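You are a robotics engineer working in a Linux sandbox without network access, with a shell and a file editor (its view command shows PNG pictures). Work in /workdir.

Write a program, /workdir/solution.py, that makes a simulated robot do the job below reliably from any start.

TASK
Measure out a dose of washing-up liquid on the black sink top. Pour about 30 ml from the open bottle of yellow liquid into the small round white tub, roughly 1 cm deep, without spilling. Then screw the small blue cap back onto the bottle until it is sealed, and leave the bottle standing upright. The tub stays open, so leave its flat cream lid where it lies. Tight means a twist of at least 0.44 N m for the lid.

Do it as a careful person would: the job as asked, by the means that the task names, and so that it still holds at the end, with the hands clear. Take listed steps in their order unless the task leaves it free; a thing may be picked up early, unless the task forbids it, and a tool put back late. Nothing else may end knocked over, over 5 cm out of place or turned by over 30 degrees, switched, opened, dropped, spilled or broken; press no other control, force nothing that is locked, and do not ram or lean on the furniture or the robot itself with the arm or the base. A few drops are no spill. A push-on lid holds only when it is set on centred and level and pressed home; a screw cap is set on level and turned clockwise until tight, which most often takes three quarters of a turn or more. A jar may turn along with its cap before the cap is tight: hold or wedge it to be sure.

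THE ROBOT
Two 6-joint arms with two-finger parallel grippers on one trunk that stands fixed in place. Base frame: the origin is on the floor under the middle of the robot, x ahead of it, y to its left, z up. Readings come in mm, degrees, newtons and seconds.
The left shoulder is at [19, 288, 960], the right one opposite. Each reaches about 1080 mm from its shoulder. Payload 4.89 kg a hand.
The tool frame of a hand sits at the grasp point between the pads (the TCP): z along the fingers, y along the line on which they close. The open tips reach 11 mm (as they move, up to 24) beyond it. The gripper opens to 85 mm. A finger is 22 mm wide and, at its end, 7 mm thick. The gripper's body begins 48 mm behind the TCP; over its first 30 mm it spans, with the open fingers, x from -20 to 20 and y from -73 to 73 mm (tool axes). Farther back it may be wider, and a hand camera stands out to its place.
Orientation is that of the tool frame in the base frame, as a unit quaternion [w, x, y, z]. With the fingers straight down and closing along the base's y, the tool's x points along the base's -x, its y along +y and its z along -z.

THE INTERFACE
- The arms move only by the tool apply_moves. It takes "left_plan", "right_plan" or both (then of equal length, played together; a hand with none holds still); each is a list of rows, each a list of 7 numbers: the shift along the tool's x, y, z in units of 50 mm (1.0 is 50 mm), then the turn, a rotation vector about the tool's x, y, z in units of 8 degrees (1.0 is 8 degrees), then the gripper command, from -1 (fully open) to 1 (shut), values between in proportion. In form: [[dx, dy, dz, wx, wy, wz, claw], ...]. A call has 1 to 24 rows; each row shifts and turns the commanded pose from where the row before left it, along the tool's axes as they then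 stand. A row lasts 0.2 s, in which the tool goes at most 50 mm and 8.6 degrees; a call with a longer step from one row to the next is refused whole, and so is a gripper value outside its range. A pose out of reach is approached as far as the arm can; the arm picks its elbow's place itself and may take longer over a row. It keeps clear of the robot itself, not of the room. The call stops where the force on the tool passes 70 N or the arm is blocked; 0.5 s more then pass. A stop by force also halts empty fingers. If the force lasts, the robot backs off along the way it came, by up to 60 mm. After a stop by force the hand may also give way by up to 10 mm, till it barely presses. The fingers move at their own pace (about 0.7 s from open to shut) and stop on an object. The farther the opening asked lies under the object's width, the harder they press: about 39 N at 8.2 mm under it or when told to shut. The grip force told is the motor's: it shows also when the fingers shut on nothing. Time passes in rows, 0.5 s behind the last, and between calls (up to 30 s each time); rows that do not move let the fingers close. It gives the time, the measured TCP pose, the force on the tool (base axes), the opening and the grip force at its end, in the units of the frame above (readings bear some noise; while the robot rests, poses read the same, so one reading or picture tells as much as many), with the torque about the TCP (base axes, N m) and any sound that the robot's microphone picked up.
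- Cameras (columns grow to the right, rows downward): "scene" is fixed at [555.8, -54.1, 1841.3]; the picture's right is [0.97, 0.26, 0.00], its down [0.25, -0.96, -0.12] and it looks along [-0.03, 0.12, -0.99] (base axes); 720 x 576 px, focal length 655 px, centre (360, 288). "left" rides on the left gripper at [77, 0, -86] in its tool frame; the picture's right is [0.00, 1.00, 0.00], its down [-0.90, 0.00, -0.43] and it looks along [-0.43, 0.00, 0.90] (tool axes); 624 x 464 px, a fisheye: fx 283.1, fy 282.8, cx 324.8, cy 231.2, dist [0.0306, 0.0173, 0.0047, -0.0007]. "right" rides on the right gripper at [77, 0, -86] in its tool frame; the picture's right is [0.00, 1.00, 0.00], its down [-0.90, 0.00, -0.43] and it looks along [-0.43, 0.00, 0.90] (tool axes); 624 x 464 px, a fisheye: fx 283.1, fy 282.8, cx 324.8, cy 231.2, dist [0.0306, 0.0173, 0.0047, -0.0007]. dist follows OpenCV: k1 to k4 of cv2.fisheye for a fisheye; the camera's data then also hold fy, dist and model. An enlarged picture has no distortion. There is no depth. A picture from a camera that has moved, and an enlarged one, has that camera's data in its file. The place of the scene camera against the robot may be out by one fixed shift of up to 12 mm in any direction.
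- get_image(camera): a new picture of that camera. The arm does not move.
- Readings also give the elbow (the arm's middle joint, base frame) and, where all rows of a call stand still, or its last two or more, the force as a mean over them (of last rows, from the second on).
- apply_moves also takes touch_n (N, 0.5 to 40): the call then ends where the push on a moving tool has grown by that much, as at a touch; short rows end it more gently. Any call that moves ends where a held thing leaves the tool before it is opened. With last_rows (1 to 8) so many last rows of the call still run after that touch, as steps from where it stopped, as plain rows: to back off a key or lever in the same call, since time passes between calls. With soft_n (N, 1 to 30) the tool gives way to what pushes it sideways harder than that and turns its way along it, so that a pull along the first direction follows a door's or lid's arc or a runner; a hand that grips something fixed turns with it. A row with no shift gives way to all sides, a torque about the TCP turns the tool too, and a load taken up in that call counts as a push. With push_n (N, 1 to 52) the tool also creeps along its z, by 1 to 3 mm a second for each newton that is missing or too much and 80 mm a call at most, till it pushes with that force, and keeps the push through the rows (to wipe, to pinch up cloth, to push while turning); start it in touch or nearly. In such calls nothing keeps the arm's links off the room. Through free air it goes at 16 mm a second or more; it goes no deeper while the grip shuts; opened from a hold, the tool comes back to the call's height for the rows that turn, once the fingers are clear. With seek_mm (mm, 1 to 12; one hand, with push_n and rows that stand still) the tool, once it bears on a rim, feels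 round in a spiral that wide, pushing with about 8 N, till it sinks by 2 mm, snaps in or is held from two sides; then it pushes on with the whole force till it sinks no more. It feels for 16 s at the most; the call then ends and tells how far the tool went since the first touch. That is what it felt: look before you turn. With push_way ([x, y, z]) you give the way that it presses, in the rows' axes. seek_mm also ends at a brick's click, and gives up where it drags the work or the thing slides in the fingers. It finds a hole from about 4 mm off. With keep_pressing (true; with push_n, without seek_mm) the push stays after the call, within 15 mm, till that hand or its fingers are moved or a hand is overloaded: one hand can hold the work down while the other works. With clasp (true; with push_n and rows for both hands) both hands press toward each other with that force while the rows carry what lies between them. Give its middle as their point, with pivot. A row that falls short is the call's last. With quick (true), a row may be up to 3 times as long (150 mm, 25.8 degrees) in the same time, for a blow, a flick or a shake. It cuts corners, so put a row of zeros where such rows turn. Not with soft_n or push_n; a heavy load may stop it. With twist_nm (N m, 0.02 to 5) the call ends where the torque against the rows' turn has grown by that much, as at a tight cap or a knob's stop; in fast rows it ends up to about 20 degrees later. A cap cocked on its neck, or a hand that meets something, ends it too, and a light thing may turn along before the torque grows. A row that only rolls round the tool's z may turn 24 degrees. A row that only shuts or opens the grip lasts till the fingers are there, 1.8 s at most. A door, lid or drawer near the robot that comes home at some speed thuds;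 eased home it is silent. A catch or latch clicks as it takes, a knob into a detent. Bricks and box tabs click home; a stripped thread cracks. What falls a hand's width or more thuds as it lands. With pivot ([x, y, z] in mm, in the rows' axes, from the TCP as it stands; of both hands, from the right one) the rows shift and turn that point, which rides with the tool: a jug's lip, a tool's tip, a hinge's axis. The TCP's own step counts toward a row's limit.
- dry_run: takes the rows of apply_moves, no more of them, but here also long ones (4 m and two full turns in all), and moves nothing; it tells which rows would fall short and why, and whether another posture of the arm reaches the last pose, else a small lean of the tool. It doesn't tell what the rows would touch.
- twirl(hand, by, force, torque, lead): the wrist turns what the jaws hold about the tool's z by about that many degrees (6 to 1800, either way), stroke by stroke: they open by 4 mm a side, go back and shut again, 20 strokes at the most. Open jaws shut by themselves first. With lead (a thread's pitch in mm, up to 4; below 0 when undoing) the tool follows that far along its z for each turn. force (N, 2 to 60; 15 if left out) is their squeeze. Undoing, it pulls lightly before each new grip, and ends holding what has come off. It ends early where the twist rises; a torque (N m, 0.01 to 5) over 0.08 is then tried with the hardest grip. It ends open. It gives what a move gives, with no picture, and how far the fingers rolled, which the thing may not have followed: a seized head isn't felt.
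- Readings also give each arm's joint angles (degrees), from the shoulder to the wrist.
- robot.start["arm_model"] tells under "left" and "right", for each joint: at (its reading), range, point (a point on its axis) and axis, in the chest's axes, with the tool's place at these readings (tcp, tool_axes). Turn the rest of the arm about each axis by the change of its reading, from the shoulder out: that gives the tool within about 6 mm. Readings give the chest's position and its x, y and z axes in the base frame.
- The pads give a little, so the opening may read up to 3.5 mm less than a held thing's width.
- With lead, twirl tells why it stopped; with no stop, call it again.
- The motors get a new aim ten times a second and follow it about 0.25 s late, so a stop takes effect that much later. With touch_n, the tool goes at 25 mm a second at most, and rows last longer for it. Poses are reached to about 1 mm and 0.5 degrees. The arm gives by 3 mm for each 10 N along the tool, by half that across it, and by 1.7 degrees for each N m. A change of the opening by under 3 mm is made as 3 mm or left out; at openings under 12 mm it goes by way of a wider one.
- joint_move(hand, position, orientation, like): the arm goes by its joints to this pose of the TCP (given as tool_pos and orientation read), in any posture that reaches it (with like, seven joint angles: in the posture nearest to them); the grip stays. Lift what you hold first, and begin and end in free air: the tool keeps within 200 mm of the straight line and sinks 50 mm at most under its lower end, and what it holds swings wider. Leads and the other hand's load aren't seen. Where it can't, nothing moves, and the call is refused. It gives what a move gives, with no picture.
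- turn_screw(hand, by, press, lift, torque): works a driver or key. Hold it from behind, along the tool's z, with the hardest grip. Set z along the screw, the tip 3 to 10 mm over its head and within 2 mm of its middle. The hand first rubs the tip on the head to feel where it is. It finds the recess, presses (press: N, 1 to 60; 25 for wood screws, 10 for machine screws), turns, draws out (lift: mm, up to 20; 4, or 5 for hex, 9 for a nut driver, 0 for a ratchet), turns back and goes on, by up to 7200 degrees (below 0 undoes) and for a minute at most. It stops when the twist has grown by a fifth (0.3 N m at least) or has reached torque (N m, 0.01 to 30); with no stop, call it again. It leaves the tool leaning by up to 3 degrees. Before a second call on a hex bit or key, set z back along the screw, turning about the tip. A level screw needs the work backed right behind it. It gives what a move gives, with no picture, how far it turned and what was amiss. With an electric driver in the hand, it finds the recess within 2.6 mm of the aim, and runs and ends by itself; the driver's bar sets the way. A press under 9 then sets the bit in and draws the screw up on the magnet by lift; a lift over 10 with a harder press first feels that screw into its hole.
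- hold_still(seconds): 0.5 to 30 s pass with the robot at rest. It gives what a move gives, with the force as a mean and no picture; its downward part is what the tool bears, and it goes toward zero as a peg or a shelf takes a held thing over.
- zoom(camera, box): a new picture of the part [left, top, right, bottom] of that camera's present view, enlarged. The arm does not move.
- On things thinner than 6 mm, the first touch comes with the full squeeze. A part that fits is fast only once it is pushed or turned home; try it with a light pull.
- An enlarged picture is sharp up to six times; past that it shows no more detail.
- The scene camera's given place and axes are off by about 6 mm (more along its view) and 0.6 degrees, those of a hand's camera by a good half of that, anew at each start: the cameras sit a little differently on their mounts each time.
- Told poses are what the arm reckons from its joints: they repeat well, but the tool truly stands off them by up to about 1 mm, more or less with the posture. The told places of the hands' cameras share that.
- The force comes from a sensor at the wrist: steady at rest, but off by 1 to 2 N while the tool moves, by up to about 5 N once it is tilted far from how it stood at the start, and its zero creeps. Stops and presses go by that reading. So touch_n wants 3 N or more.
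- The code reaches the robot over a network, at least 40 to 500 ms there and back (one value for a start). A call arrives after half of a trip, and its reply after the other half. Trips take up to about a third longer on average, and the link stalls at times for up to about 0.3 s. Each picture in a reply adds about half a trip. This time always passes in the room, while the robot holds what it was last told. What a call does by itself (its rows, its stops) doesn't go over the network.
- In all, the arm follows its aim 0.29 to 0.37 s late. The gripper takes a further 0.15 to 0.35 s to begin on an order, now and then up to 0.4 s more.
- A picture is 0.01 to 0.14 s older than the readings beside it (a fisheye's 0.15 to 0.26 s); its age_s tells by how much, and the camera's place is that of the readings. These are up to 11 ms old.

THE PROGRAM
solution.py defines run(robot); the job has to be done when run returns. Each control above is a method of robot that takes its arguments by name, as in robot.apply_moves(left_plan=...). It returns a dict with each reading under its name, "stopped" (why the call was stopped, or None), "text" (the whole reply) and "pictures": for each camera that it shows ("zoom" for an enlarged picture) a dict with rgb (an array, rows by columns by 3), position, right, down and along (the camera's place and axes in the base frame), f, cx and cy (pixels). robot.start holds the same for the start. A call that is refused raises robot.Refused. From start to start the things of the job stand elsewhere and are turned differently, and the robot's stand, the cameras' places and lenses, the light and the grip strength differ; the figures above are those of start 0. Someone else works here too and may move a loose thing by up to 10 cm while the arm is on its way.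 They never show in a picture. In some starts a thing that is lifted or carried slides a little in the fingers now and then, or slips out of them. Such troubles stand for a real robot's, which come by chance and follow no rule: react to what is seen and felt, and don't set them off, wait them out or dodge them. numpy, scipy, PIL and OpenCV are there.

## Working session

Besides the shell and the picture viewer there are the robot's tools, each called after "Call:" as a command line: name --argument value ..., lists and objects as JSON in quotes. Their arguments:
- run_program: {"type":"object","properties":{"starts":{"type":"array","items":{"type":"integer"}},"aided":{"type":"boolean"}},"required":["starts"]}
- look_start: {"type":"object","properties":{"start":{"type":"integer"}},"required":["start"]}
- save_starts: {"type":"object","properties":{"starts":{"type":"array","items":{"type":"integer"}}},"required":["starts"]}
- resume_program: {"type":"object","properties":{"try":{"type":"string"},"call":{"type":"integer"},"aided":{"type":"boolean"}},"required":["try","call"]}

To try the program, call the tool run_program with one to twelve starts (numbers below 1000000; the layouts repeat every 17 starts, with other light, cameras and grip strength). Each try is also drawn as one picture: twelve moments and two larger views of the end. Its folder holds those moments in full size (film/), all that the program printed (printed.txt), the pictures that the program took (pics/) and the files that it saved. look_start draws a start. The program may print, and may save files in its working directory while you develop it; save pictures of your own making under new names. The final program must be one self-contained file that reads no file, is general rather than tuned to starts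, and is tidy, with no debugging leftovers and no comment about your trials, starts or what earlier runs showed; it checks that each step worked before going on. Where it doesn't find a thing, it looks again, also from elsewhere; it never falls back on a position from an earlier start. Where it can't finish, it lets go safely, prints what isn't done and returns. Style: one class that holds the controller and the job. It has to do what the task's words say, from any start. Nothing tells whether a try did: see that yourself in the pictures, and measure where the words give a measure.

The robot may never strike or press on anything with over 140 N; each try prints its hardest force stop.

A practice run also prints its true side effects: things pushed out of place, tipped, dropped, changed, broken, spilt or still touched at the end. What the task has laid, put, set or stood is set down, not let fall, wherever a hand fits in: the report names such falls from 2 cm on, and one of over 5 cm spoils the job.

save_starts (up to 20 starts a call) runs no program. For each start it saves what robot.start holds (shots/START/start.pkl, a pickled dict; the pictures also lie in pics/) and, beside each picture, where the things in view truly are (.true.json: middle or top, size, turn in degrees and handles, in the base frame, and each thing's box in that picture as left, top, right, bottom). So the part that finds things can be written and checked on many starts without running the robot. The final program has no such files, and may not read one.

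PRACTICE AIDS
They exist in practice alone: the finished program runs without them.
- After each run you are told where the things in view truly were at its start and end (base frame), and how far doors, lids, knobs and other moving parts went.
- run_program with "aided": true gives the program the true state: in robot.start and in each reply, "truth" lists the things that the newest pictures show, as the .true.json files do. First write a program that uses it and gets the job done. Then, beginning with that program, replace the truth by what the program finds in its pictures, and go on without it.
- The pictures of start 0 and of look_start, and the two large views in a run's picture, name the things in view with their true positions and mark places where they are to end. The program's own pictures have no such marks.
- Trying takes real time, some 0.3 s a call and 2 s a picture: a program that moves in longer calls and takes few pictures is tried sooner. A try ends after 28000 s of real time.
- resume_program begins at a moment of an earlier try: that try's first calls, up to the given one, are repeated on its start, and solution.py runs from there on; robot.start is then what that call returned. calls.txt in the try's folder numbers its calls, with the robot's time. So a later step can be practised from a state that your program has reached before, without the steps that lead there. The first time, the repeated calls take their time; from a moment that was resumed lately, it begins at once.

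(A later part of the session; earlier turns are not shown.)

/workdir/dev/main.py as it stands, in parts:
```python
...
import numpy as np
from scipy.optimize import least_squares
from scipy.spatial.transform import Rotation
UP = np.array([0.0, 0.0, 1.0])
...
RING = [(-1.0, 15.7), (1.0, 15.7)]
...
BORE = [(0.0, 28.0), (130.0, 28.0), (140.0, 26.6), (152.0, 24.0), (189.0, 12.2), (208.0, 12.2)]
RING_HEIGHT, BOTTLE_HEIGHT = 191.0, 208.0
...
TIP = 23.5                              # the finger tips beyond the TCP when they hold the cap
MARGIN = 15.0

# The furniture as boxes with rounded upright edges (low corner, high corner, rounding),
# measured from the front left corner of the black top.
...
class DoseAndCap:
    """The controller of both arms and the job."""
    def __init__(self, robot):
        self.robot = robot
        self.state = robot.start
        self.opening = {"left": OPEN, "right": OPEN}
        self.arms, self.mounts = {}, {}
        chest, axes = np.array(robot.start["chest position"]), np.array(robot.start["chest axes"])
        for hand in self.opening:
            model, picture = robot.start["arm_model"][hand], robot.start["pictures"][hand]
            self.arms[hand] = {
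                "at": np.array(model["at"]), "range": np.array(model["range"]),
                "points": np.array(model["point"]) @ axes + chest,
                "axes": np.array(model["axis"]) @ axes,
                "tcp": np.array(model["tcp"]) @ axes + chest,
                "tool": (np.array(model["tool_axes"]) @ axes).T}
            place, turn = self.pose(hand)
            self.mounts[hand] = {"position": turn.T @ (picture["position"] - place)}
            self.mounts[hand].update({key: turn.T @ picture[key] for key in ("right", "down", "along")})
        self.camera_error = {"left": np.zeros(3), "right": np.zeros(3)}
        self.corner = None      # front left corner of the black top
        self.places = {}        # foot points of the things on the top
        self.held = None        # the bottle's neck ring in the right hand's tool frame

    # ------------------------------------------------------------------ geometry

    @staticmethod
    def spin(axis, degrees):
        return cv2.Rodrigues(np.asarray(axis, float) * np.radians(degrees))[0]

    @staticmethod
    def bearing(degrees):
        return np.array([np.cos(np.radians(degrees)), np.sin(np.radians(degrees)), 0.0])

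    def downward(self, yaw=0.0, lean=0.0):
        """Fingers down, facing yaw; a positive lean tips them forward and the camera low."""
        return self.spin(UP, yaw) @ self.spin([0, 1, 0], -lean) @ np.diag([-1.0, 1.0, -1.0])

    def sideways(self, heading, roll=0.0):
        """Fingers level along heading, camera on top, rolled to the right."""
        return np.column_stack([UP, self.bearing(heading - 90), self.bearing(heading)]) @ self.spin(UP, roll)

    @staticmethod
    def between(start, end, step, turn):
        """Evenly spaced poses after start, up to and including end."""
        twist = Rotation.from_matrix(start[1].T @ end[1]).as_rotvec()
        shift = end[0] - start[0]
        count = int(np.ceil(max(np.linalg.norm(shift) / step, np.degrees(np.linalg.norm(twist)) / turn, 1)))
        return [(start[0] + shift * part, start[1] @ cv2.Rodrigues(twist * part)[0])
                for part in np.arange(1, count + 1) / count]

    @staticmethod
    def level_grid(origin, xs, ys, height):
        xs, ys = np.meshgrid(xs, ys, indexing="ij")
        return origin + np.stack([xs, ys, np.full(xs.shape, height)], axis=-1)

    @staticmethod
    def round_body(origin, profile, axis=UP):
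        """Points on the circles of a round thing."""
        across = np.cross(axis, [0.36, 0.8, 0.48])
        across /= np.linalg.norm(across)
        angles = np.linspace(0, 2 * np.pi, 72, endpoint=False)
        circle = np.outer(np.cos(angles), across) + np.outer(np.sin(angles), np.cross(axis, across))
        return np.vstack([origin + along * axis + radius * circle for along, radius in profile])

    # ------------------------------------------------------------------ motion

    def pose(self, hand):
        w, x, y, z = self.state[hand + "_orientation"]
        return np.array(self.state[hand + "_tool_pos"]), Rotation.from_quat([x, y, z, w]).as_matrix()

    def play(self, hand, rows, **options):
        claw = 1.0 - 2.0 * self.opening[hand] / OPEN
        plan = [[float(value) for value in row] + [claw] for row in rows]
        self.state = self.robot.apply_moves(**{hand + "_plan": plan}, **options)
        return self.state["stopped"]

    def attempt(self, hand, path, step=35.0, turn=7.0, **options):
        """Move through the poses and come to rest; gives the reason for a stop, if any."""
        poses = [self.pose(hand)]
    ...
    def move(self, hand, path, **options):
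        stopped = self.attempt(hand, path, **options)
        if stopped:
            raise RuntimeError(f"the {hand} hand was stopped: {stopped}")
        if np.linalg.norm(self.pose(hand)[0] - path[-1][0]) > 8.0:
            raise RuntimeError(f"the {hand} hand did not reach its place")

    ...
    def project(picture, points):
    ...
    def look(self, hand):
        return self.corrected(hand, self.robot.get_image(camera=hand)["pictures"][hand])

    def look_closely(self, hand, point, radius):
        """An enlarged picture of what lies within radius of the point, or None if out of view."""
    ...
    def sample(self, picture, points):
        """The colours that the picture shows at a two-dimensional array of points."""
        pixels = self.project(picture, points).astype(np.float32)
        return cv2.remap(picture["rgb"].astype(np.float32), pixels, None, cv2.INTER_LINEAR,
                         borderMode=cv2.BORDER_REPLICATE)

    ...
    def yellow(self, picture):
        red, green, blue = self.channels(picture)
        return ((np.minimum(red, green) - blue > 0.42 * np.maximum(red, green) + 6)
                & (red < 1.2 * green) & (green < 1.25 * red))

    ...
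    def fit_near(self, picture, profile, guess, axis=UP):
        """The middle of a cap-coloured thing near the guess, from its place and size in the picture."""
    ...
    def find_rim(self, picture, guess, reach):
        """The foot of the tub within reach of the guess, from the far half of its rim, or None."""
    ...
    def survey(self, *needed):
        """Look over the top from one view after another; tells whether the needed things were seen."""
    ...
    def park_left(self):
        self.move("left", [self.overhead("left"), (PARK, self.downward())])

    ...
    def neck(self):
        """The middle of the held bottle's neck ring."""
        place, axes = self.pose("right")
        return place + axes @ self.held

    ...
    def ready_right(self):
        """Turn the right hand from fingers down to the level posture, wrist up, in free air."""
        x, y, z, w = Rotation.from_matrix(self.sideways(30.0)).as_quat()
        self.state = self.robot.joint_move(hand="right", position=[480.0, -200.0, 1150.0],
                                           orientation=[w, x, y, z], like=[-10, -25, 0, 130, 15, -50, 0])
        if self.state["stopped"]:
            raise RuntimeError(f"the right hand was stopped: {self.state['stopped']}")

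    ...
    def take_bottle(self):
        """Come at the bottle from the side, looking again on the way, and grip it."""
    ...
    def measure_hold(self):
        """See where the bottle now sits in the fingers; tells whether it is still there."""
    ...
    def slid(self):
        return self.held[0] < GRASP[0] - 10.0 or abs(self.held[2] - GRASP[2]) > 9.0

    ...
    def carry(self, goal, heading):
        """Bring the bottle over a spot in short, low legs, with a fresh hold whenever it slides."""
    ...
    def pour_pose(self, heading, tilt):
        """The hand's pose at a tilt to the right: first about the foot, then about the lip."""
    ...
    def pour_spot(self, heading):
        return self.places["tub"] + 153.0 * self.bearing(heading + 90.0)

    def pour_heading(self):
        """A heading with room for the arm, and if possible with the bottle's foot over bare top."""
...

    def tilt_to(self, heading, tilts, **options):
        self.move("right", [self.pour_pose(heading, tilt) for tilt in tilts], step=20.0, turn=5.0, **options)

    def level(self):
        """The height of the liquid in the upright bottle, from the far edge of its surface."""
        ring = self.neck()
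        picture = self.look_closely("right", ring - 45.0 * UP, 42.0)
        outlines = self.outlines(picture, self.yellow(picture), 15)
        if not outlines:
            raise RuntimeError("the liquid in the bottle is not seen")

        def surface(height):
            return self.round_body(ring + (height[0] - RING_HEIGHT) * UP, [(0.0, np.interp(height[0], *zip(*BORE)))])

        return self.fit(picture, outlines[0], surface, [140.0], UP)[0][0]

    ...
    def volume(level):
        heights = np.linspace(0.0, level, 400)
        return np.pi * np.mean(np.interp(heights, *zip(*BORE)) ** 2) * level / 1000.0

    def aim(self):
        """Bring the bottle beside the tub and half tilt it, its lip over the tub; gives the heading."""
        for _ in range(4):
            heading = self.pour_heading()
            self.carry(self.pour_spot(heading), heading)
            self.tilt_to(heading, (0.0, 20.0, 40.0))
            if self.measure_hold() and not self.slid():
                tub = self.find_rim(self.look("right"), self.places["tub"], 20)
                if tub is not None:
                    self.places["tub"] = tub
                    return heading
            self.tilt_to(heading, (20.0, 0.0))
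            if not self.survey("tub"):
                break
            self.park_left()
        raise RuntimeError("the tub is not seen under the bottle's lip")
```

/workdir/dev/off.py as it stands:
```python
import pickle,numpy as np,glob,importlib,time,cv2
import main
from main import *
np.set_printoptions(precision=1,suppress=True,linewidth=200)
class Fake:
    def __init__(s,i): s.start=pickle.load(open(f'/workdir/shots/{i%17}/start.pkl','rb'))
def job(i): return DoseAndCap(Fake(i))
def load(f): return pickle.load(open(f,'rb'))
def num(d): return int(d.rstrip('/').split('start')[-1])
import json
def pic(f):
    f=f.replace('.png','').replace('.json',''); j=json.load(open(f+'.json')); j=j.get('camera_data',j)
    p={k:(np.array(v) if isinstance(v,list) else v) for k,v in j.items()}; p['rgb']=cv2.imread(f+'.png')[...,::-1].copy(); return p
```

```bash
cd /workdir/dev; python - <<'E'
s=open('main.py').read()
s=s.replace('''            self.mounts[hand] = {"position": turn.T @ (picture["position"] - place)}
            self.mounts[hand].update({key: turn.T @ picture[key] for key in ("right", "down", "along")})
''','''            self.mounts[hand] = dict(picture, position=turn.T @ (picture["position"] - place),
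                                     **{key: turn.T @ picture[key] for key in ("right", "down", "along")})
''')
s=s.replace('''        place, turn = self.pose(hand)
        camera = dict(self.robot.start["pictures"][hand], **{key: turn @ value for key, value in self.mounts[hand].items()})
        camera["position"] = camera["position"] + place + turn @ self.camera_error[hand]
        middle, size = self.project(camera, point), camera["rgb"].shape[1::-1]
        if np.any(middle < 0) or np.any(middle > size):
            return None
        half = camera["f"] * radius / np.linalg.norm(point - camera["position"])
''','''        place, turn = self.pose(hand)
        camera = self.mounts[hand]
        point = turn.T @ (point - place) - self.camera_error[hand]
        middle, size = self.project(camera, point), camera["rgb"].shape[1::-1]
        if np.any(middle < 0) or np.any(middle > size):
            return None
        half = camera["f"] * radius / np.linalg.norm(point - camera["position"])
''')
open('main.py','w').write(s)
E
cat > spy.py <<'E'


import pickle, base64, zlib, time
np.set_printoptions(precision=1,suppress=True,linewidth=200)
class Spy:
    def __init__(s,r):
        s.r=r; s.start=r.start; s.Refused=r.Refused; s.T={}; s.see(r.start); s.n=0
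    def see(s,o):
        for t in o.get('truth',[]) or []:
            n=t['name']
            if n=='lid' and t['size'][0]<40: n='cap'
            s.T[n]=t
        return o
    def __getattr__(s,k):
        f=getattr(s.r,k)
        def g(**kw):
            s.n+=1
            return s.see(f(**kw))
        return g
def checkpoint(s,name,**extra):
    d={k:v for k,v in s.__dict__.items() if k!='robot' and not callable(v)}
    d['mounts']={h:dict(m,rgb=np.zeros_like(m['rgb'])) for h,m in d['mounts'].items()}
    d['state']={k:v for k,v in d['state'].items() if k!='pictures'}
    pickle.dump((s.robot.n,d,extra),open(f'ck_{name}.pkl','wb'))
def restore(robot):
    n,d,extra=pickle.loads(zlib.decompress(base64.b64decode(CK)))
    s=DoseAndCap.__new__(DoseAndCap); s.__dict__.update(d); s.robot=Spy(robot); s.robot.n=n
    return s,extra
E
cat > build.py <<'E'
import sys,base64,zlib,pickle
out=open('/workdir/dev/main.py').read()+open('/workdir/dev/spy.py').read()
if len(sys.argv)>2:
    b=open(sys.argv[2],'rb').read(); print('resume at call',pickle.loads(b)[0])
    out+='CK=%r\n'%base64.b64encode(zlib.compress(b,9)).decode()
out+=open('/workdir/dev/'+sys.argv[1]).read()
open('/workdir/solution.py','w').write(out); compile(out,'solution.py','exec')
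E
python - <<'E'
from off import *
s=job(3); st=load('../runs/013_start3/state.pkl')
d={k:v for k,v in s.__dict__.items() if k!='robot'}
d['mounts']={h:dict(m,rgb=np.zeros_like(m['rgb'])) for h,m in d['mounts'].items()}
d['state']={}
h,L=st.pop('h'),st.pop('L'); d.update(st)
pickle.dump((47,d,dict(h=h,L=L)),open('../runs/013_start3/ck_aim.pkl','wb'))
E
cat > hook3.py <<'E'
def run(robot):
    s,x=restore(robot); h=x['h']; robot=s.robot
    s.play('right',np.zeros((1,6)))
    def snap(tag):
        p=s.look_closely('right',s.places['tub']+30*UP,55); print(tag,'t',s.state['t'],'call',robot.n,'F',s.state['right_force'],s.state['right_torque'],'real %.0f'%(time.time()-t0), p is not None)
    t0=time.time()
    s.tilt_to(h,(50,58)); s.look('right'); snap(58)
    for t in (62,65,67,69,70,71,72,73):
        s.tilt_to(h,(t,)); s.play('right',np.zeros((3,6))); snap(t)
    s.look('right')
    s.tilt_to(h,(60,40,20,0)); s.measure_hold(); L=s.level(); print(L, s.volume(x['L'])-s.volume(L)); print(robot.T['food tub'],robot.T['detergent bottle'])
E
python build.py hook3.py ../runs/013_start3/ck_aim.pkl
```

```text
resume at call 47
```

Call:
resume_program --try "013_start3" --call 47 --aided true

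```text
start 3: the program ran to its end; ended at 86 s after 32 calls; force stops 0; side effects: detergent is still touched; picture: runs/014_start3/film.png
truly, at the start (base frame, mm): detergent bottle middle [670.0, -122.0, 934.0], turned 163.0 degrees; food tub middle [569.0, -87.0, 844.0], turned 89.0 degrees
truly, at the end (base frame, mm): detergent bottle middle [621.0, 57.0, 955.0], turned 116.0 degrees; food tub middle [569.0, -87.0, 844.0], turned 89.0 degrees; lid middle [570.0, 170.0, 838.0], turned -90.0 degrees; lid middle [770.0, -50.0, 835.0], turned -90.0 degrees; air fryer timer dial middle [748.0, 297.0, 1066.0], turned to 0.0 degrees (shut 0.0, open 270.0); silicone spoon middle [503.0, 445.0, 966.0], turned 180.0 degrees; silicone spoon middle [550.0, 398.0, 965.0], turned -90.0 degrees; white cloth middle [545.0, 599.0, 1264.0], its own corners [[448.0, 604.0, 955.0], [642.0, 595.0, 947.0], [653.0, 616.0, 1160.0], [446.0, 606.0, 1156.0]], 3% lying open; soap dispenser pump middle [920.0, -118.0, 988.0], slid to -0.0 (shut 0.0, open 13.0); air fryer basket middle [804.0, 342.0, 922.0], slid to 0.0 (shut 0.0, open 145.0); soap dispenser middle [920.0, -128.0, 898.0], turned -90.0 degrees; silicone spoon middle [597.0, 445.0, 965.0], turned 0.0 degrees; silicone spoon middle [550.0, 491.0, 961.0], turned 89.0 degrees; utensil pot middle [550.0, 445.0, 898.0], turned -90.0 degrees; kitchen tap lever middle [900.0, -269.0, 1029.0], turned to 0.0 degrees (shut 0.0, open 90.0); squashed roll of baking paper middle [830.0, 390.0, 1176.0], turned -90.0 degrees
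truly, parts that move: air fryer timer dial turns from 0 (shut) to 270 (open) degrees: 0 at the start, 0 to 0 on the way, 0 at the end; air fryer temperature dial turns from 0 (shut) to 270 (open) degrees: 0 at the start, 0 to 0 on the way, 0 at the end; kitchen tap lever turns from 0 (shut) to 90 (open) degrees: 0 at the start, 0 to 0 on the way, 0 at the end; soap dispenser pump slides from 0 (shut) to 13 (open) mm: -0 at the start, -0 to -0 on the way, -0 at the end; air fryer basket slides from 0 (shut) to 145 (open) mm: 0 at the start, 0 to 0 on the way, 0 at the end
58 t 59.9 call 51 F [1.6, -0.1, -3.0] [-0.04, 0.37, -0.17] real 7 True
62 t 62.7 call 54 F [0.8, -0.3, -3.5] [-0.08, 0.31, -0.11] real 38 True
65 t 65.4 call 57 F [1.6, -0.5, -3.0] [-0.06, 0.37, -0.12] real 72 True
67 t 68.0 call 60 F [1.3, -0.6, -3.3] [-0.08, 0.34, -0.09] real 107 True
69 t 70.7 call 63 F [1.1, -0.1, -2.9] [-0.06, 0.39, -0.15] real 146 True
70 t 73.4 call 66 F [1.4, -0.1, -3.3] [-0.06, 0.33, -0.17] real 188 True
71 t 76.1 call 69 F [1.5, -0.1, -3.5] [-0.09, 0.31, -0.18] real 235 True
72 t 78.8 call 72 F [1.4, -0.4, -3.5] [-0.1, 0.3, -0.12] real 279 True
73 t 81.4 call 75 F [1.2, -0.2, -3.6] [-0.09, 0.29, -0.15] real 324 True
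154.99077925541877 19.440643181268342
{'name': 'food tub', 'centre': [569.0, -87.0, 844.0], 'size': [78.0, 78.0, 27.0], 'yaw': 89.0, 'tilt': 0, 'foot_top_z': [830.0, 857.0]} {'name': 'detergent bottle', 'centre': [621.0, 57.0, 955.0], 'size': [58.0, 58.0, 208.0], 'yaw': 116.0, 'tilt': 0, 'foot_top_z': [851.0, 1059.0]}
```

```bash
cd /workdir/dev; ls ../runs/014_start3/pics | grep png | tr '\n' ' '; cat sheet.py; python sheet.py ../pics/a.png 4 400 $(ls ../runs/014_start3/pics/*.png | tail -13 | head -12)
```

```text
057_right.png 061_right.png 062_zoom.png 065_zoom.png 069_zoom.png 072_zoom.png 076_zoom.png 079_zoom.png 083_zoom.png 086_zoom.png 090_zoom.png 091_right.png 093_zoom.png 094_zoom.png import sys
from PIL import Image
out=sys.argv[1]; cols=int(sys.argv[2]); w=int(sys.argv[3]); fs=sys.argv[4:]
ims=[Image.open(f).convert('RGB') for f in fs]
ims=[i.resize((w,int(i.height*w/i.width)),Image.LANCZOS) for i in ims]
h=max(i.height for i in ims)
W=Image.new('RGB',(w*cols,h*((len(ims)+cols-1)//cols)))
for j,i in enumerate(ims): W.paste(i,(w*(j%cols),h*(j//cols)))
W.save(out)
```

View /workdir/pics/a.png

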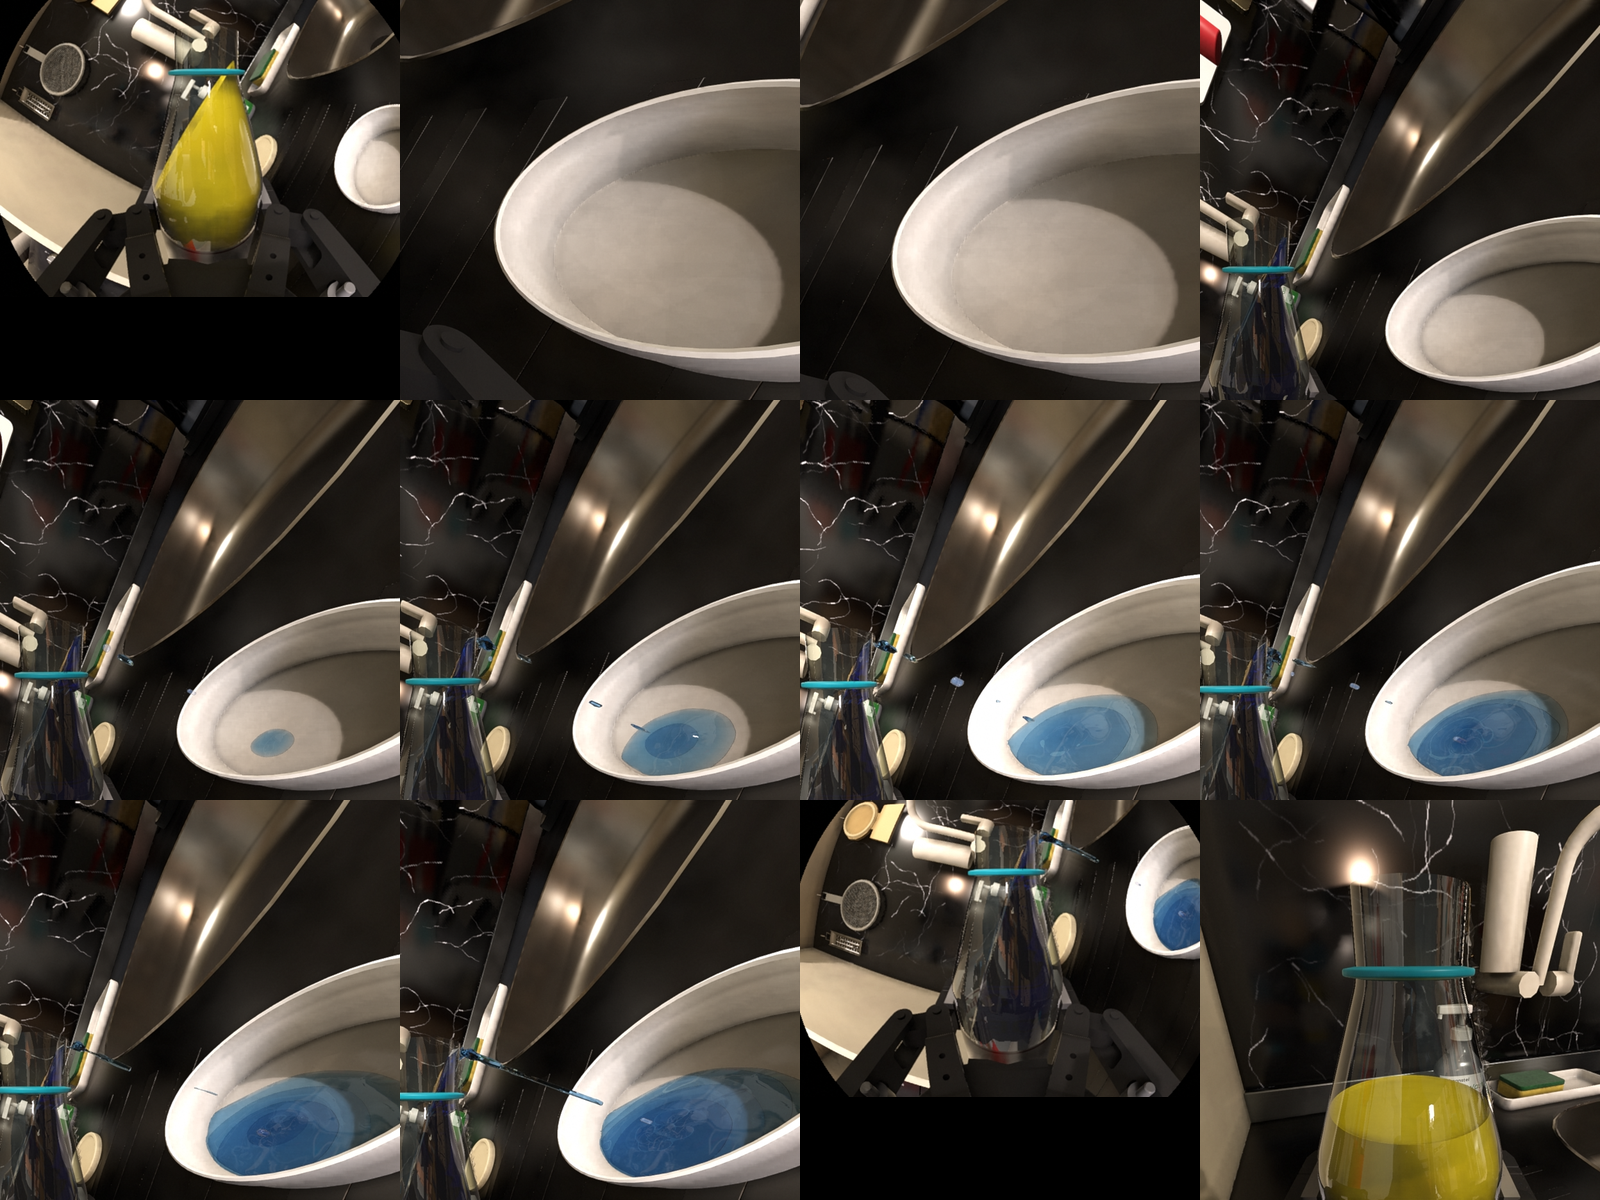

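```bash
cd /workdir/dev; python - <<'E'
s=open('main.py').read()
i=s.index('    def aim(self):')
s=s[:i]+'''    @staticmethod
    def head(volume, tilt):
        """How high the liquid's surface stands over the lip at this tilt."""
        heights = np.arange(0.5, BOTTLE_HEIGHT)
        radii = np.interp(heights, *zip(*BORE))
        sine, cosine = np.sin(np.radians(tilt)), np.cos(np.radians(tilt))

        def excess(head):
            depths = np.clip((((BOTTLE_HEIGHT - heights) * cosine + head) / sine - BORE[-1][1]) / radii, -1.0, 1.0)
            return (radii ** 2 * (np.arccos(-depths) + depths * np.sqrt(1.0 - depths ** 2))).sum() / 1000.0 - volume

        return brentq(excess, -250.0, 100.0)

    def tilt_for(self, volume, head):
        return brentq(lambda tilt: self.head(volume, tilt) - head, 5.0, 100.0)

    def aim(self, tilt):
        """Bring the bottle beside the tub and tilt it so far, its lip over the tub; gives the heading."""
        for _ in range(4):
            heading = self.pour_heading()
            self.carry(self.pour_spot(heading), heading)
            self.tilt_to(heading, (0.0, 20.0, 40.0, tilt))
            if self.measure_hold() and not self.slid():
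                tub = self.find_rim(self.look("right"), self.places["tub"], 32)
                if tub is not None:
                    self.places["tub"] = tub
                    return heading
            self.tilt_to(heading, (40.0, 20.0, 0.0))
            if not self.survey("tub"):
                break
            self.park_left()
        raise RuntimeError("the tub is not seen under the bottle's lip")

    def pour(self, volume, tilt):
        """Let the liquid run at this tilt for the set time; gives the volume then left in the bottle."""
        dry = self.tilt_for(volume, -8.0)
        heading = self.aim(dry)
        self.tilt_to(heading, [dry])
        self.tilt_to(heading, [tilt], turn=2.0)
        self.state = self.robot.hold_still(seconds=POUR_TIME)
        self.tilt_to(heading, [dry])
        self.tilt_to(heading, (40.0, 20.0, 0.0))
        if not self.measure_hold():
            raise RuntimeError("the bottle is no longer in the hand")
        return self.volume(self.level())
'''
s=s.replace('''    def tilt_to(self, heading, tilts, **options):
        self.move("right", [self.pour_pose(heading, tilt) for tilt in tilts], step=20.0, turn=5.0, **options)''','''    def tilt_to(self, heading, tilts, turn=5.0):
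        self.move("right", [self.pour_pose(heading, tilt) for tilt in tilts], step=20.0, turn=turn)''')
s=s.replace('import least_squares','import brentq, least_squares')
s=s.replace('MARGIN = 15.0\n','MARGIN = 15.0\nDOSE, POUR_TIME = 30.0, 4.0\n')
open('main.py','w').write(s)
E
python - <<'E'
from off import *
s=job(3)
for V in (288,337,381,392,402): print(V,[round(s.tilt_for(V,h),1) for h in (-8,-4,0,2,4,6,8)])
print(s.head(372.8,73),s.head(392.3,67),s.head(337,79))
E
cat > hook4.py <<'E'
def run(robot):
    robot=Spy(robot); s=DoseAndCap(robot); T=robot.T; t0=time.time()
    s.move('right',[(np.array([400,-250,1200.]),s.downward())])
    s.survey('bottle','tub'); s.park_left(); s.ready_right(); s.take_bottle()
    L=s.level(); V0=V=s.volume(L); print('level %.1f V %.1f'%(L,V),s.camera_error['right'],s.held)
    checkpoint(s,'taken',V=V)
    head=2.0
    for i in range(5):
        portion=12 if V>V0-3 else max(30-(V0-V),10)
        tilt=s.tilt_for(V-portion,head)
        W=s.pour(V,tilt)
        b=np.array(T['detergent bottle']['centre'])[:2]-s.neck()[:2]
        print('P V %.1f tilt %.2f H0 %.2f H1 %.2f out %.1f'%(V,tilt,s.head(V,tilt),s.head(W,tilt),V-W),'tuberr',s.places['tub'][:2]-T['food tub']['centre'][:2],'neckerr',-b,'held',s.held,'hd %.0f'%s.heading())
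        head=s.head(W,tilt); V=W
        if V0-V>27: break
    checkpoint(s,'dosed'); print('calls',robot.n,'real %.0f'%(time.time()-t0))
E
python build.py hook4.py
```

```text
288 [75.6, 77.8, 79.8, 80.8, 81.9, 82.9, 83.9]
337 [70.7, 73.4, 76.1, 77.4, 78.6, 79.8, 81.0]
381 [61.0, 64.9, 68.8, 70.7, 72.5, 74.3, 76.0]
392 [56.1, 60.7, 65.2, 67.4, 69.5, 71.6, 73.5]
402 [47.4, 53.8, 59.9, 62.7, 65.3, 67.8, 70.1]
2.6415041265613595 1.7314207717965964 4.6003639124613604
```

Call:
run_program --starts '[33]' --aided true

```text
start 33: the program ran to its end; ended at 130 s after 87 calls; force stops 0; side effects: detergent is still touched; picture: runs/015_start33/film.png
truly, at the start (base frame, mm): detergent bottle middle [606.0, 82.0, 934.0], turned 153.0 degrees; food tub middle [465.0, -69.0, 844.0], turned -126.0 degrees; air fryer timer dial middle [698.0, 347.0, 1066.0], turned to 0.0 degrees (shut 0.0, open 270.0); silicone spoon middle [500.0, 448.0, 965.0], turned -90.0 degrees; air fryer temperature dial middle [698.0, 437.0, 1066.0], turned to 0.0 degrees (shut 0.0, open 270.0); silicone spoon middle [453.0, 495.0, 966.0], turned 180.0 degrees; silicone spoon middle [547.0, 495.0, 965.0], turned 0.0 degrees; white cloth middle [495.0, 649.0, 1264.0], its own corners [[398.0, 654.0, 955.0], [592.0, 645.0, 947.0], [604.0, 666.0, 1160.0], [396.0, 655.0, 1156.0]], 3% lying open; squashed roll of baking paper middle [780.0, 440.0, 1176.0], turned -90.0 degrees; silicone spoon middle [500.0, 540.0, 961.0], turned 89.0 degrees; utensil pot middle [500.0, 495.0, 898.0], turned -90.0 degrees; lid middle [520.0, 220.0, 838.0], turned -90.0 degrees; air fryer basket middle [754.0, 392.0, 922.0], slid to 0.0 (shut 0.0, open 145.0); kitchen tap lever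 middle [850.0, -219.0, 1029.0], turned to 0.0 degrees (shut 0.0, open 90.0)
truly, at the end (base frame, mm): detergent bottle middle [492.0, 82.0, 955.0], turned 125.0 degrees; food tub middle [465.0, -69.0, 844.0], turned -126.0 degrees; lid middle [520.0, 220.0, 838.0], turned -90.0 degrees; lid middle [720.0, 0.0, 835.0], turned -90.0 degrees; silicone spoon middle [500.0, 448.0, 965.0], turned -90.0 degrees; silicone spoon middle [453.0, 495.0, 966.0], turned 180.0 degrees; air fryer timer dial middle [698.0, 347.0, 1066.0], turned to 0.0 degrees (shut 0.0, open 270.0); silicone spoon middle [547.0, 495.0, 965.0], turned 0.0 degrees; white cloth middle [495.0, 649.0, 1264.0], its own corners [[398.0, 654.0, 955.0], [592.0, 645.0, 947.0], [604.0, 666.0, 1160.0], [396.0, 655.0, 1156.0]], 3% lying open; air fryer temperature dial middle [698.0, 437.0, 1066.0], turned to 0.0 degrees (shut 0.0, open 270.0); silicone spoon middle [500.0, 540.0, 961.0], turned 89.0 degrees; soap dispenser pump middle [870.0, 29.0, 988.0], slid to -0.0 (shut 0.0, open 13.0); soap dispenser middle [870.0, 19.0, 898.0], turned -90.0 degrees; utensil pot middle [500.0, 495.0, 898.0], turned -90.0 degrees; squashed roll of baking paper middle [780.0, 440.0, 1176.0], turned -90.0 degrees; air fryer basket middle [754.0, 392.0, 922.0], slid to 0.0 (shut 0.0, open 145.0)
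truly, parts that move: air fryer timer dial turns from 0 (shut) to 270 (open) degrees: 0 at the start, 0 to 0 on the way, 0 at the end; air fryer temperature dial turns from 0 (shut) to 270 (open) degrees: 0 at the start, 0 to 0 on the way, 0 at the end; air fryer basket slides from 0 (shut) to 145 (open) mm: 0 at the start, 0 to 0 on the way, 0 at the end; kitchen tap lever turns from 0 (shut) to 90 (open) degrees: 0 at the start, 0 to 0 on the way, 0 at the end; soap dispenser pump slides from 0 (shut) to 13 (open) mm: -0 at the start, -0 to -0 on the way, -0 at the end
level 117.0 V 288.1 [-10.    4.2   0. ] [75.8  0.  -7.1]
P V 288.1 tilt 81.50 H0 3.29 H1 11.74 out -70.6 tuberr [-16.   3.] neckerr [-12.1   2.2] held [76.   0.1 -4.9] hd -10
P V 358.7 tilt 82.42 H0 13.30 H1 4.33 out 77.7 tuberr [-16.   3.] neckerr [-13.    2.2] held [75.9  0.4 -5.2] hd -9
P V 280.9 tilt 83.61 H0 6.69 H1 6.03 out 6.4 tuberr [-16.   3.] neckerr [-13.2   1. ] held [75.6  0.9 -5.8] hd -10
P V 274.5 tilt 84.46 H0 7.71 H1 6.80 out 8.9 tuberr [-16.   4.] neckerr [-13.3   1.1] held [75.3  0.9 -8.4] hd -10
P V 265.7 tilt 84.97 H0 7.81 H1 20.13 out -109.1 tuberr [-16.   3.] neckerr [-16.5   1.9] held [ 69.5   1.3 -13.3] hd -10
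calls 87 real 507
```

```bash
cd /workdir/dev; ls ../runs/015_start33/pics | grep png | tr '\n' ' '; grep -n zoom ../runs/015_start33/calls.txt | tr '\n' ';' | cut -c1-900
```

```text
000_left.png 000_right.png 000_scene.png 003_left.png 009_zoom.png 011_zoom.png 013_zoom.png 017_zoom.png 018_zoom.png 020_zoom.png 022_zoom.png 025_zoom.png 027_zoom.png 028_right.png 037_zoom.png 038_zoom.png 040_zoom.png 042_zoom.png 045_zoom.png 046_right.png 054_zoom.png 055_zoom.png 057_zoom.png 059_zoom.png 062_zoom.png 063_right.png 071_zoom.png 072_zoom.png 074_zoom.png 076_zoom.png 079_zoom.png 080_right.png 088_zoom.png 089_zoom.png 091_zoom.png 093_zoom.png 096_zoom.png 097_right.png 104_zoom.png 105_zoom.png 7:7 15.1 s zoom;9:9 16.8 s zoom;11:11 18.8 s zoom;14:14 22.5 s zoom;15:15 22.6 s zoom;17:17 24.1 s zoom;19:19 26.4 s zoom;21:21 28.6 s zoom;23:23 33.3 s zoom;30:30 46.6 s zoom;31:31 46.8 s zoom;33:33 48.0 s zoom;35:35 49.3 s zoom;37:37 53.4 s zoom;44:44 67.6 s zoom;45:45 67.7 s zoom;47:47 69.0 s zoom;49:49 70.3 s zoom;51:51 75.0 s zoom;58:58 88.3 s zoom;59:59 88.4 s zoom;61:61 89.7 s zoom;63:63 91.0 s zoom;65:65 95.6 s zoom;72:72 109.0 s zoom;73:73 109.1 s zoom;75:75 110.4 s zoom;77:77 111.6 s zoom;79:79 116.3 s zoom;86:86 129.4 s zoom;87:87 129.5 s zoom;
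```

```bash
cd /workdir/runs/015_start33/pics; python /workdir/dev/sheet.py /workdir/pics/a.png 4 400 018_zoom.png 038_zoom.png 055_zoom.png 072_zoom.png 089_zoom.png 105_zoom.png 104_zoom.png 028_right.png 046_right.png 063_right.png 080_right.png 097_right.png
```

```text
(no output)
```

View /workdir/pics/a.png

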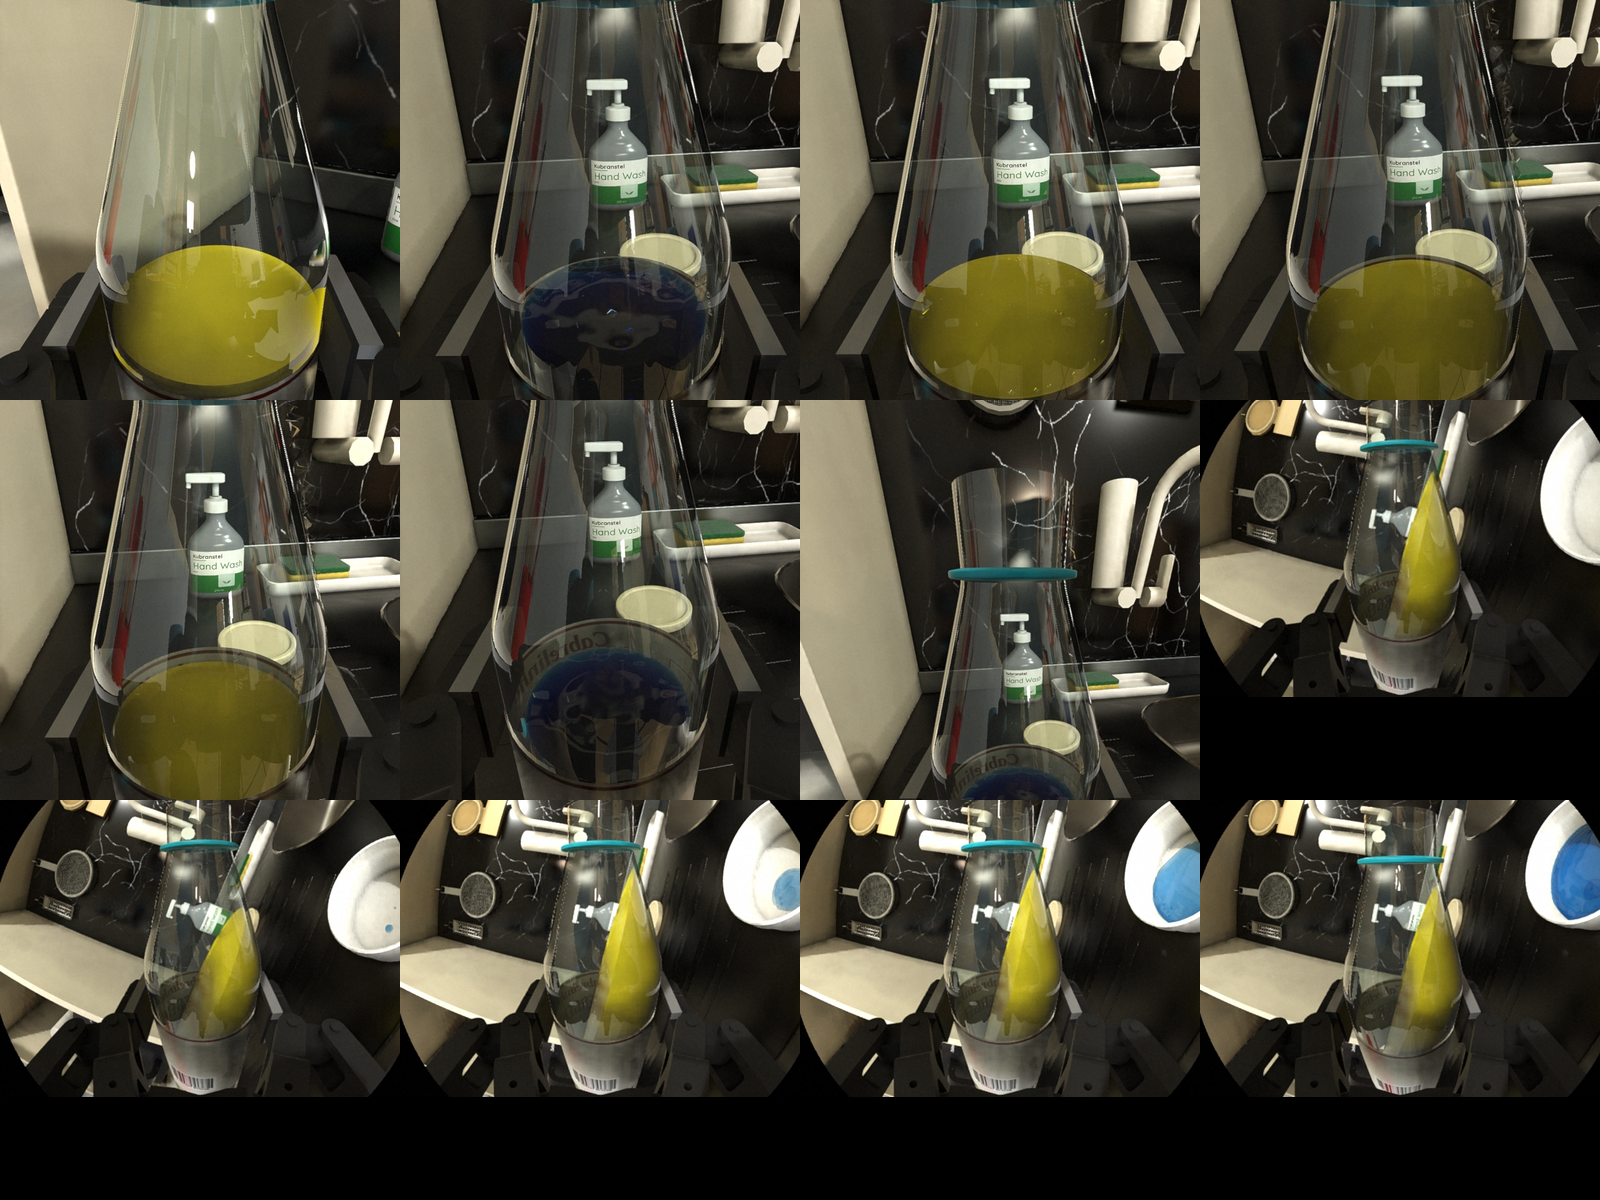

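```bash
cd /workdir/dev; python - <<'E'
s=open('main.py').read()
i=s.index('    def level(self):'); j=s.index('    @staticmethod\n    def volume')
s=s[:i]+'''    def find_level(self, picture, ring):
        """The height of the liquid in the upright bottle, from the far edge of its surface, or None."""
        heights, away = np.arange(60.0, 195.0, 0.25), ring - picture["position"]
        arc = np.array([self.bearing(np.degrees(np.arctan2(away[1], away[0])) + angle) for angle in range(-40, 41, 4)])
        wall = ring + np.outer(heights - RING_HEIGHT, UP)[:, None] + np.interp(heights, *zip(*BORE))[:, None, None] * arc
        wet = self.sample(dict(picture, rgb=self.yellow(picture)), wall).mean(axis=1)
        fall = np.convolve(wet, np.r_[-np.ones(16), 0.0, np.ones(32)] / np.r_[np.full(17, 16), np.full(32, 32)], "valid")
        return heights[32 + np.argmax(fall)] if fall.max() > 0.6 else None

    def measure_volume(self):
        """How much the upright bottle holds, once the liquid has settled."""
        for _ in range(8):
            level = self.find_level(self.look_closely("right", self.neck() - 45.0 * UP, 42.0), self.neck())
            if level is not None:
                heights = np.linspace(0.0, level, 400)
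                return np.pi * np.mean(np.interp(heights, *zip(*BORE)) ** 2) * level / 1000.0
            self.state = self.robot.hold_still(seconds=1.5)
        raise RuntimeError("the liquid in the bottle is not seen")

'''+s[s.index('    @staticmethod\n    def head'):]
s=s.replace('return self.volume(self.level())','return self.measure_volume()')
s=s.replace('def pour(self, volume, tilt):','def pour(self, volume, tilt, seconds):').replace('seconds=POUR_TIME','seconds=seconds').replace('DOSE, POUR_TIME = 30.0, 4.0','DOSE = 30.0')
open('main.py','w').write(s)
E
cat > t8.py <<'E'
from off import *
s=job(33)
for d,ps in (('015_start33',[(17,18),(37,38),(54,55),(71,72),(88,89),(104,105)]),('014_start3',[(93,94)]),('013_start3',[(22,23)])):
  for a,b in ps:
    A=pic(f'../runs/{d}/pics/{a:03d}_zoom'); B=pic(f'../runs/{d}/pics/{b:03d}_zoom')
    ring=s.fit_near(A,RING,A['position']+A['along']*80)
    heights=None
    print(d,b,ring,s.find_level(B,ring))
E
python t8.py
```

```text
Traceback (most recent call last):
  File "/workdir/dev/t8.py", line 8, in <module>
    print(d,b,ring,s.find_level(B,ring))
                   ~~~~~~~~~~~~^^^^^^^^
  File "/workdir/dev/main.py", line 701, in find_level
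    heights, away = np.arange(60.0, 195.0, 0.25), ring - picture["position"]
                                                  ~~~~~^~~~~~~~~~~~~~~~~~~~~
TypeError: unsupported operand type(s) for -: 'NoneType' and 'float'
```

```bash
cd /workdir/dev; cat ../runs/015_start33/pics/017_zoom.json | tr -d ' \n' | cut -c1-500; echo; cat ../runs/015_start33/pics/018_zoom.json | tr -d ' \n' | cut -c1-500; echo; sed -i 's/print(d,b,ring,s.find_level(B,ring))/print(d,b,ring,None if ring is None else s.find_level(B,ring))/' t8.py; python t8.py
```

```text
{"position":[523.8,37.7,1022.3],"right":[0.5011,-0.8654,0.0001],"down":[-0.3725,-0.2159,-0.9026],"along":[0.7811,0.4523,-0.4306],"f":437.0,"cx":315.1,"cy":471.9,"age_s":0.18}

{"position":[523.8,37.7,1022.3],"right":[0.5011,-0.8654,0.0001],"down":[-0.3725,-0.2159,-0.9025],"along":[0.7811,0.4523,-0.4306],"f":545.6,"cx":350.7,"cy":324.2,"age_s":0.189}

015_start33 18 None None
015_start33 38 None None
015_start33 55 None None
015_start33 72 None None
015_start33 89 None None
015_start33 105 [ 476.2   88.  1050.3] None
014_start3 94 [ 622.3   56.1 1042.3] 155.0
013_start3 23 [ 671.2 -120.8 1020.8] 169.25
```

```bash
cd /workdir/dev; sed -i "s/A\['position'\]+A\['along'\]\*80/A['position']+s.rays(A,[[312,312]])[0]*80/" t8.py; python t8.py
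cat > hook4.py <<'E'
def run(robot):
    robot=Spy(robot); s=DoseAndCap(robot); T=robot.T; t0=time.time()
    s.move('right',[(np.array([400,-250,1200.]),s.downward())])
    s.survey('bottle','tub'); print('survey err',s.places['bottle'][:2]-T['detergent bottle']['centre'][:2],s.places['tub'][:2]-T['food tub']['centre'][:2])
    s.park_left(); s.ready_right(); s.take_bottle()
    V0=V=s.measure_volume(); b=np.r_[T['detergent bottle']['centre'][:2],1021]-s.neck()
    print('V %.1f'%V,'cam',s.camera_error['right'],'rest',b@s.pose('right')[1],s.held)
    checkpoint(s,'taken',V=V)
    for H,sec in ((6,4),(8,4),(10,2),(7,8)):
        tilt=s.tilt_for(V,H)
        W=s.pour(V,tilt,sec)
        b=np.array(T['detergent bottle']['centre'])[:2]-s.neck()[:2]
        print('P V %.1f tilt %.2f sec %d H0 %.2f H1 %.2f out %.1f'%(V,tilt,sec,H,s.head(W,tilt),V-W),'relerr',s.places['tub'][:2]-T['food tub']['centre'][:2]+b,'held',s.held,'hd %.0f'%s.heading())
        V=W
        if V0-V>50: break
    checkpoint(s,'dosed'); print('calls',robot.n,'real %.0f'%(time.time()-t0))
E
python build.py hook4.py
```

```text
015_start33 18 [ 590.4   80.5 1031. ] 116.75
015_start33 38 [ 477.6   88.3 1051.5] None
015_start33 55 [ 477.7   89.3 1051.6] 114.0
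015_start33 72 [ 477.6   88.  1051. ] 111.25
015_start33 89 [ 474.4   90.2 1051.7] 107.75
015_start33 105 [ 476.2   88.  1050.3] None
014_start3 94 [ 622.3   56.1 1042.3] 155.0
013_start3 23 [ 671.2 -120.8 1020.8] 169.25
```

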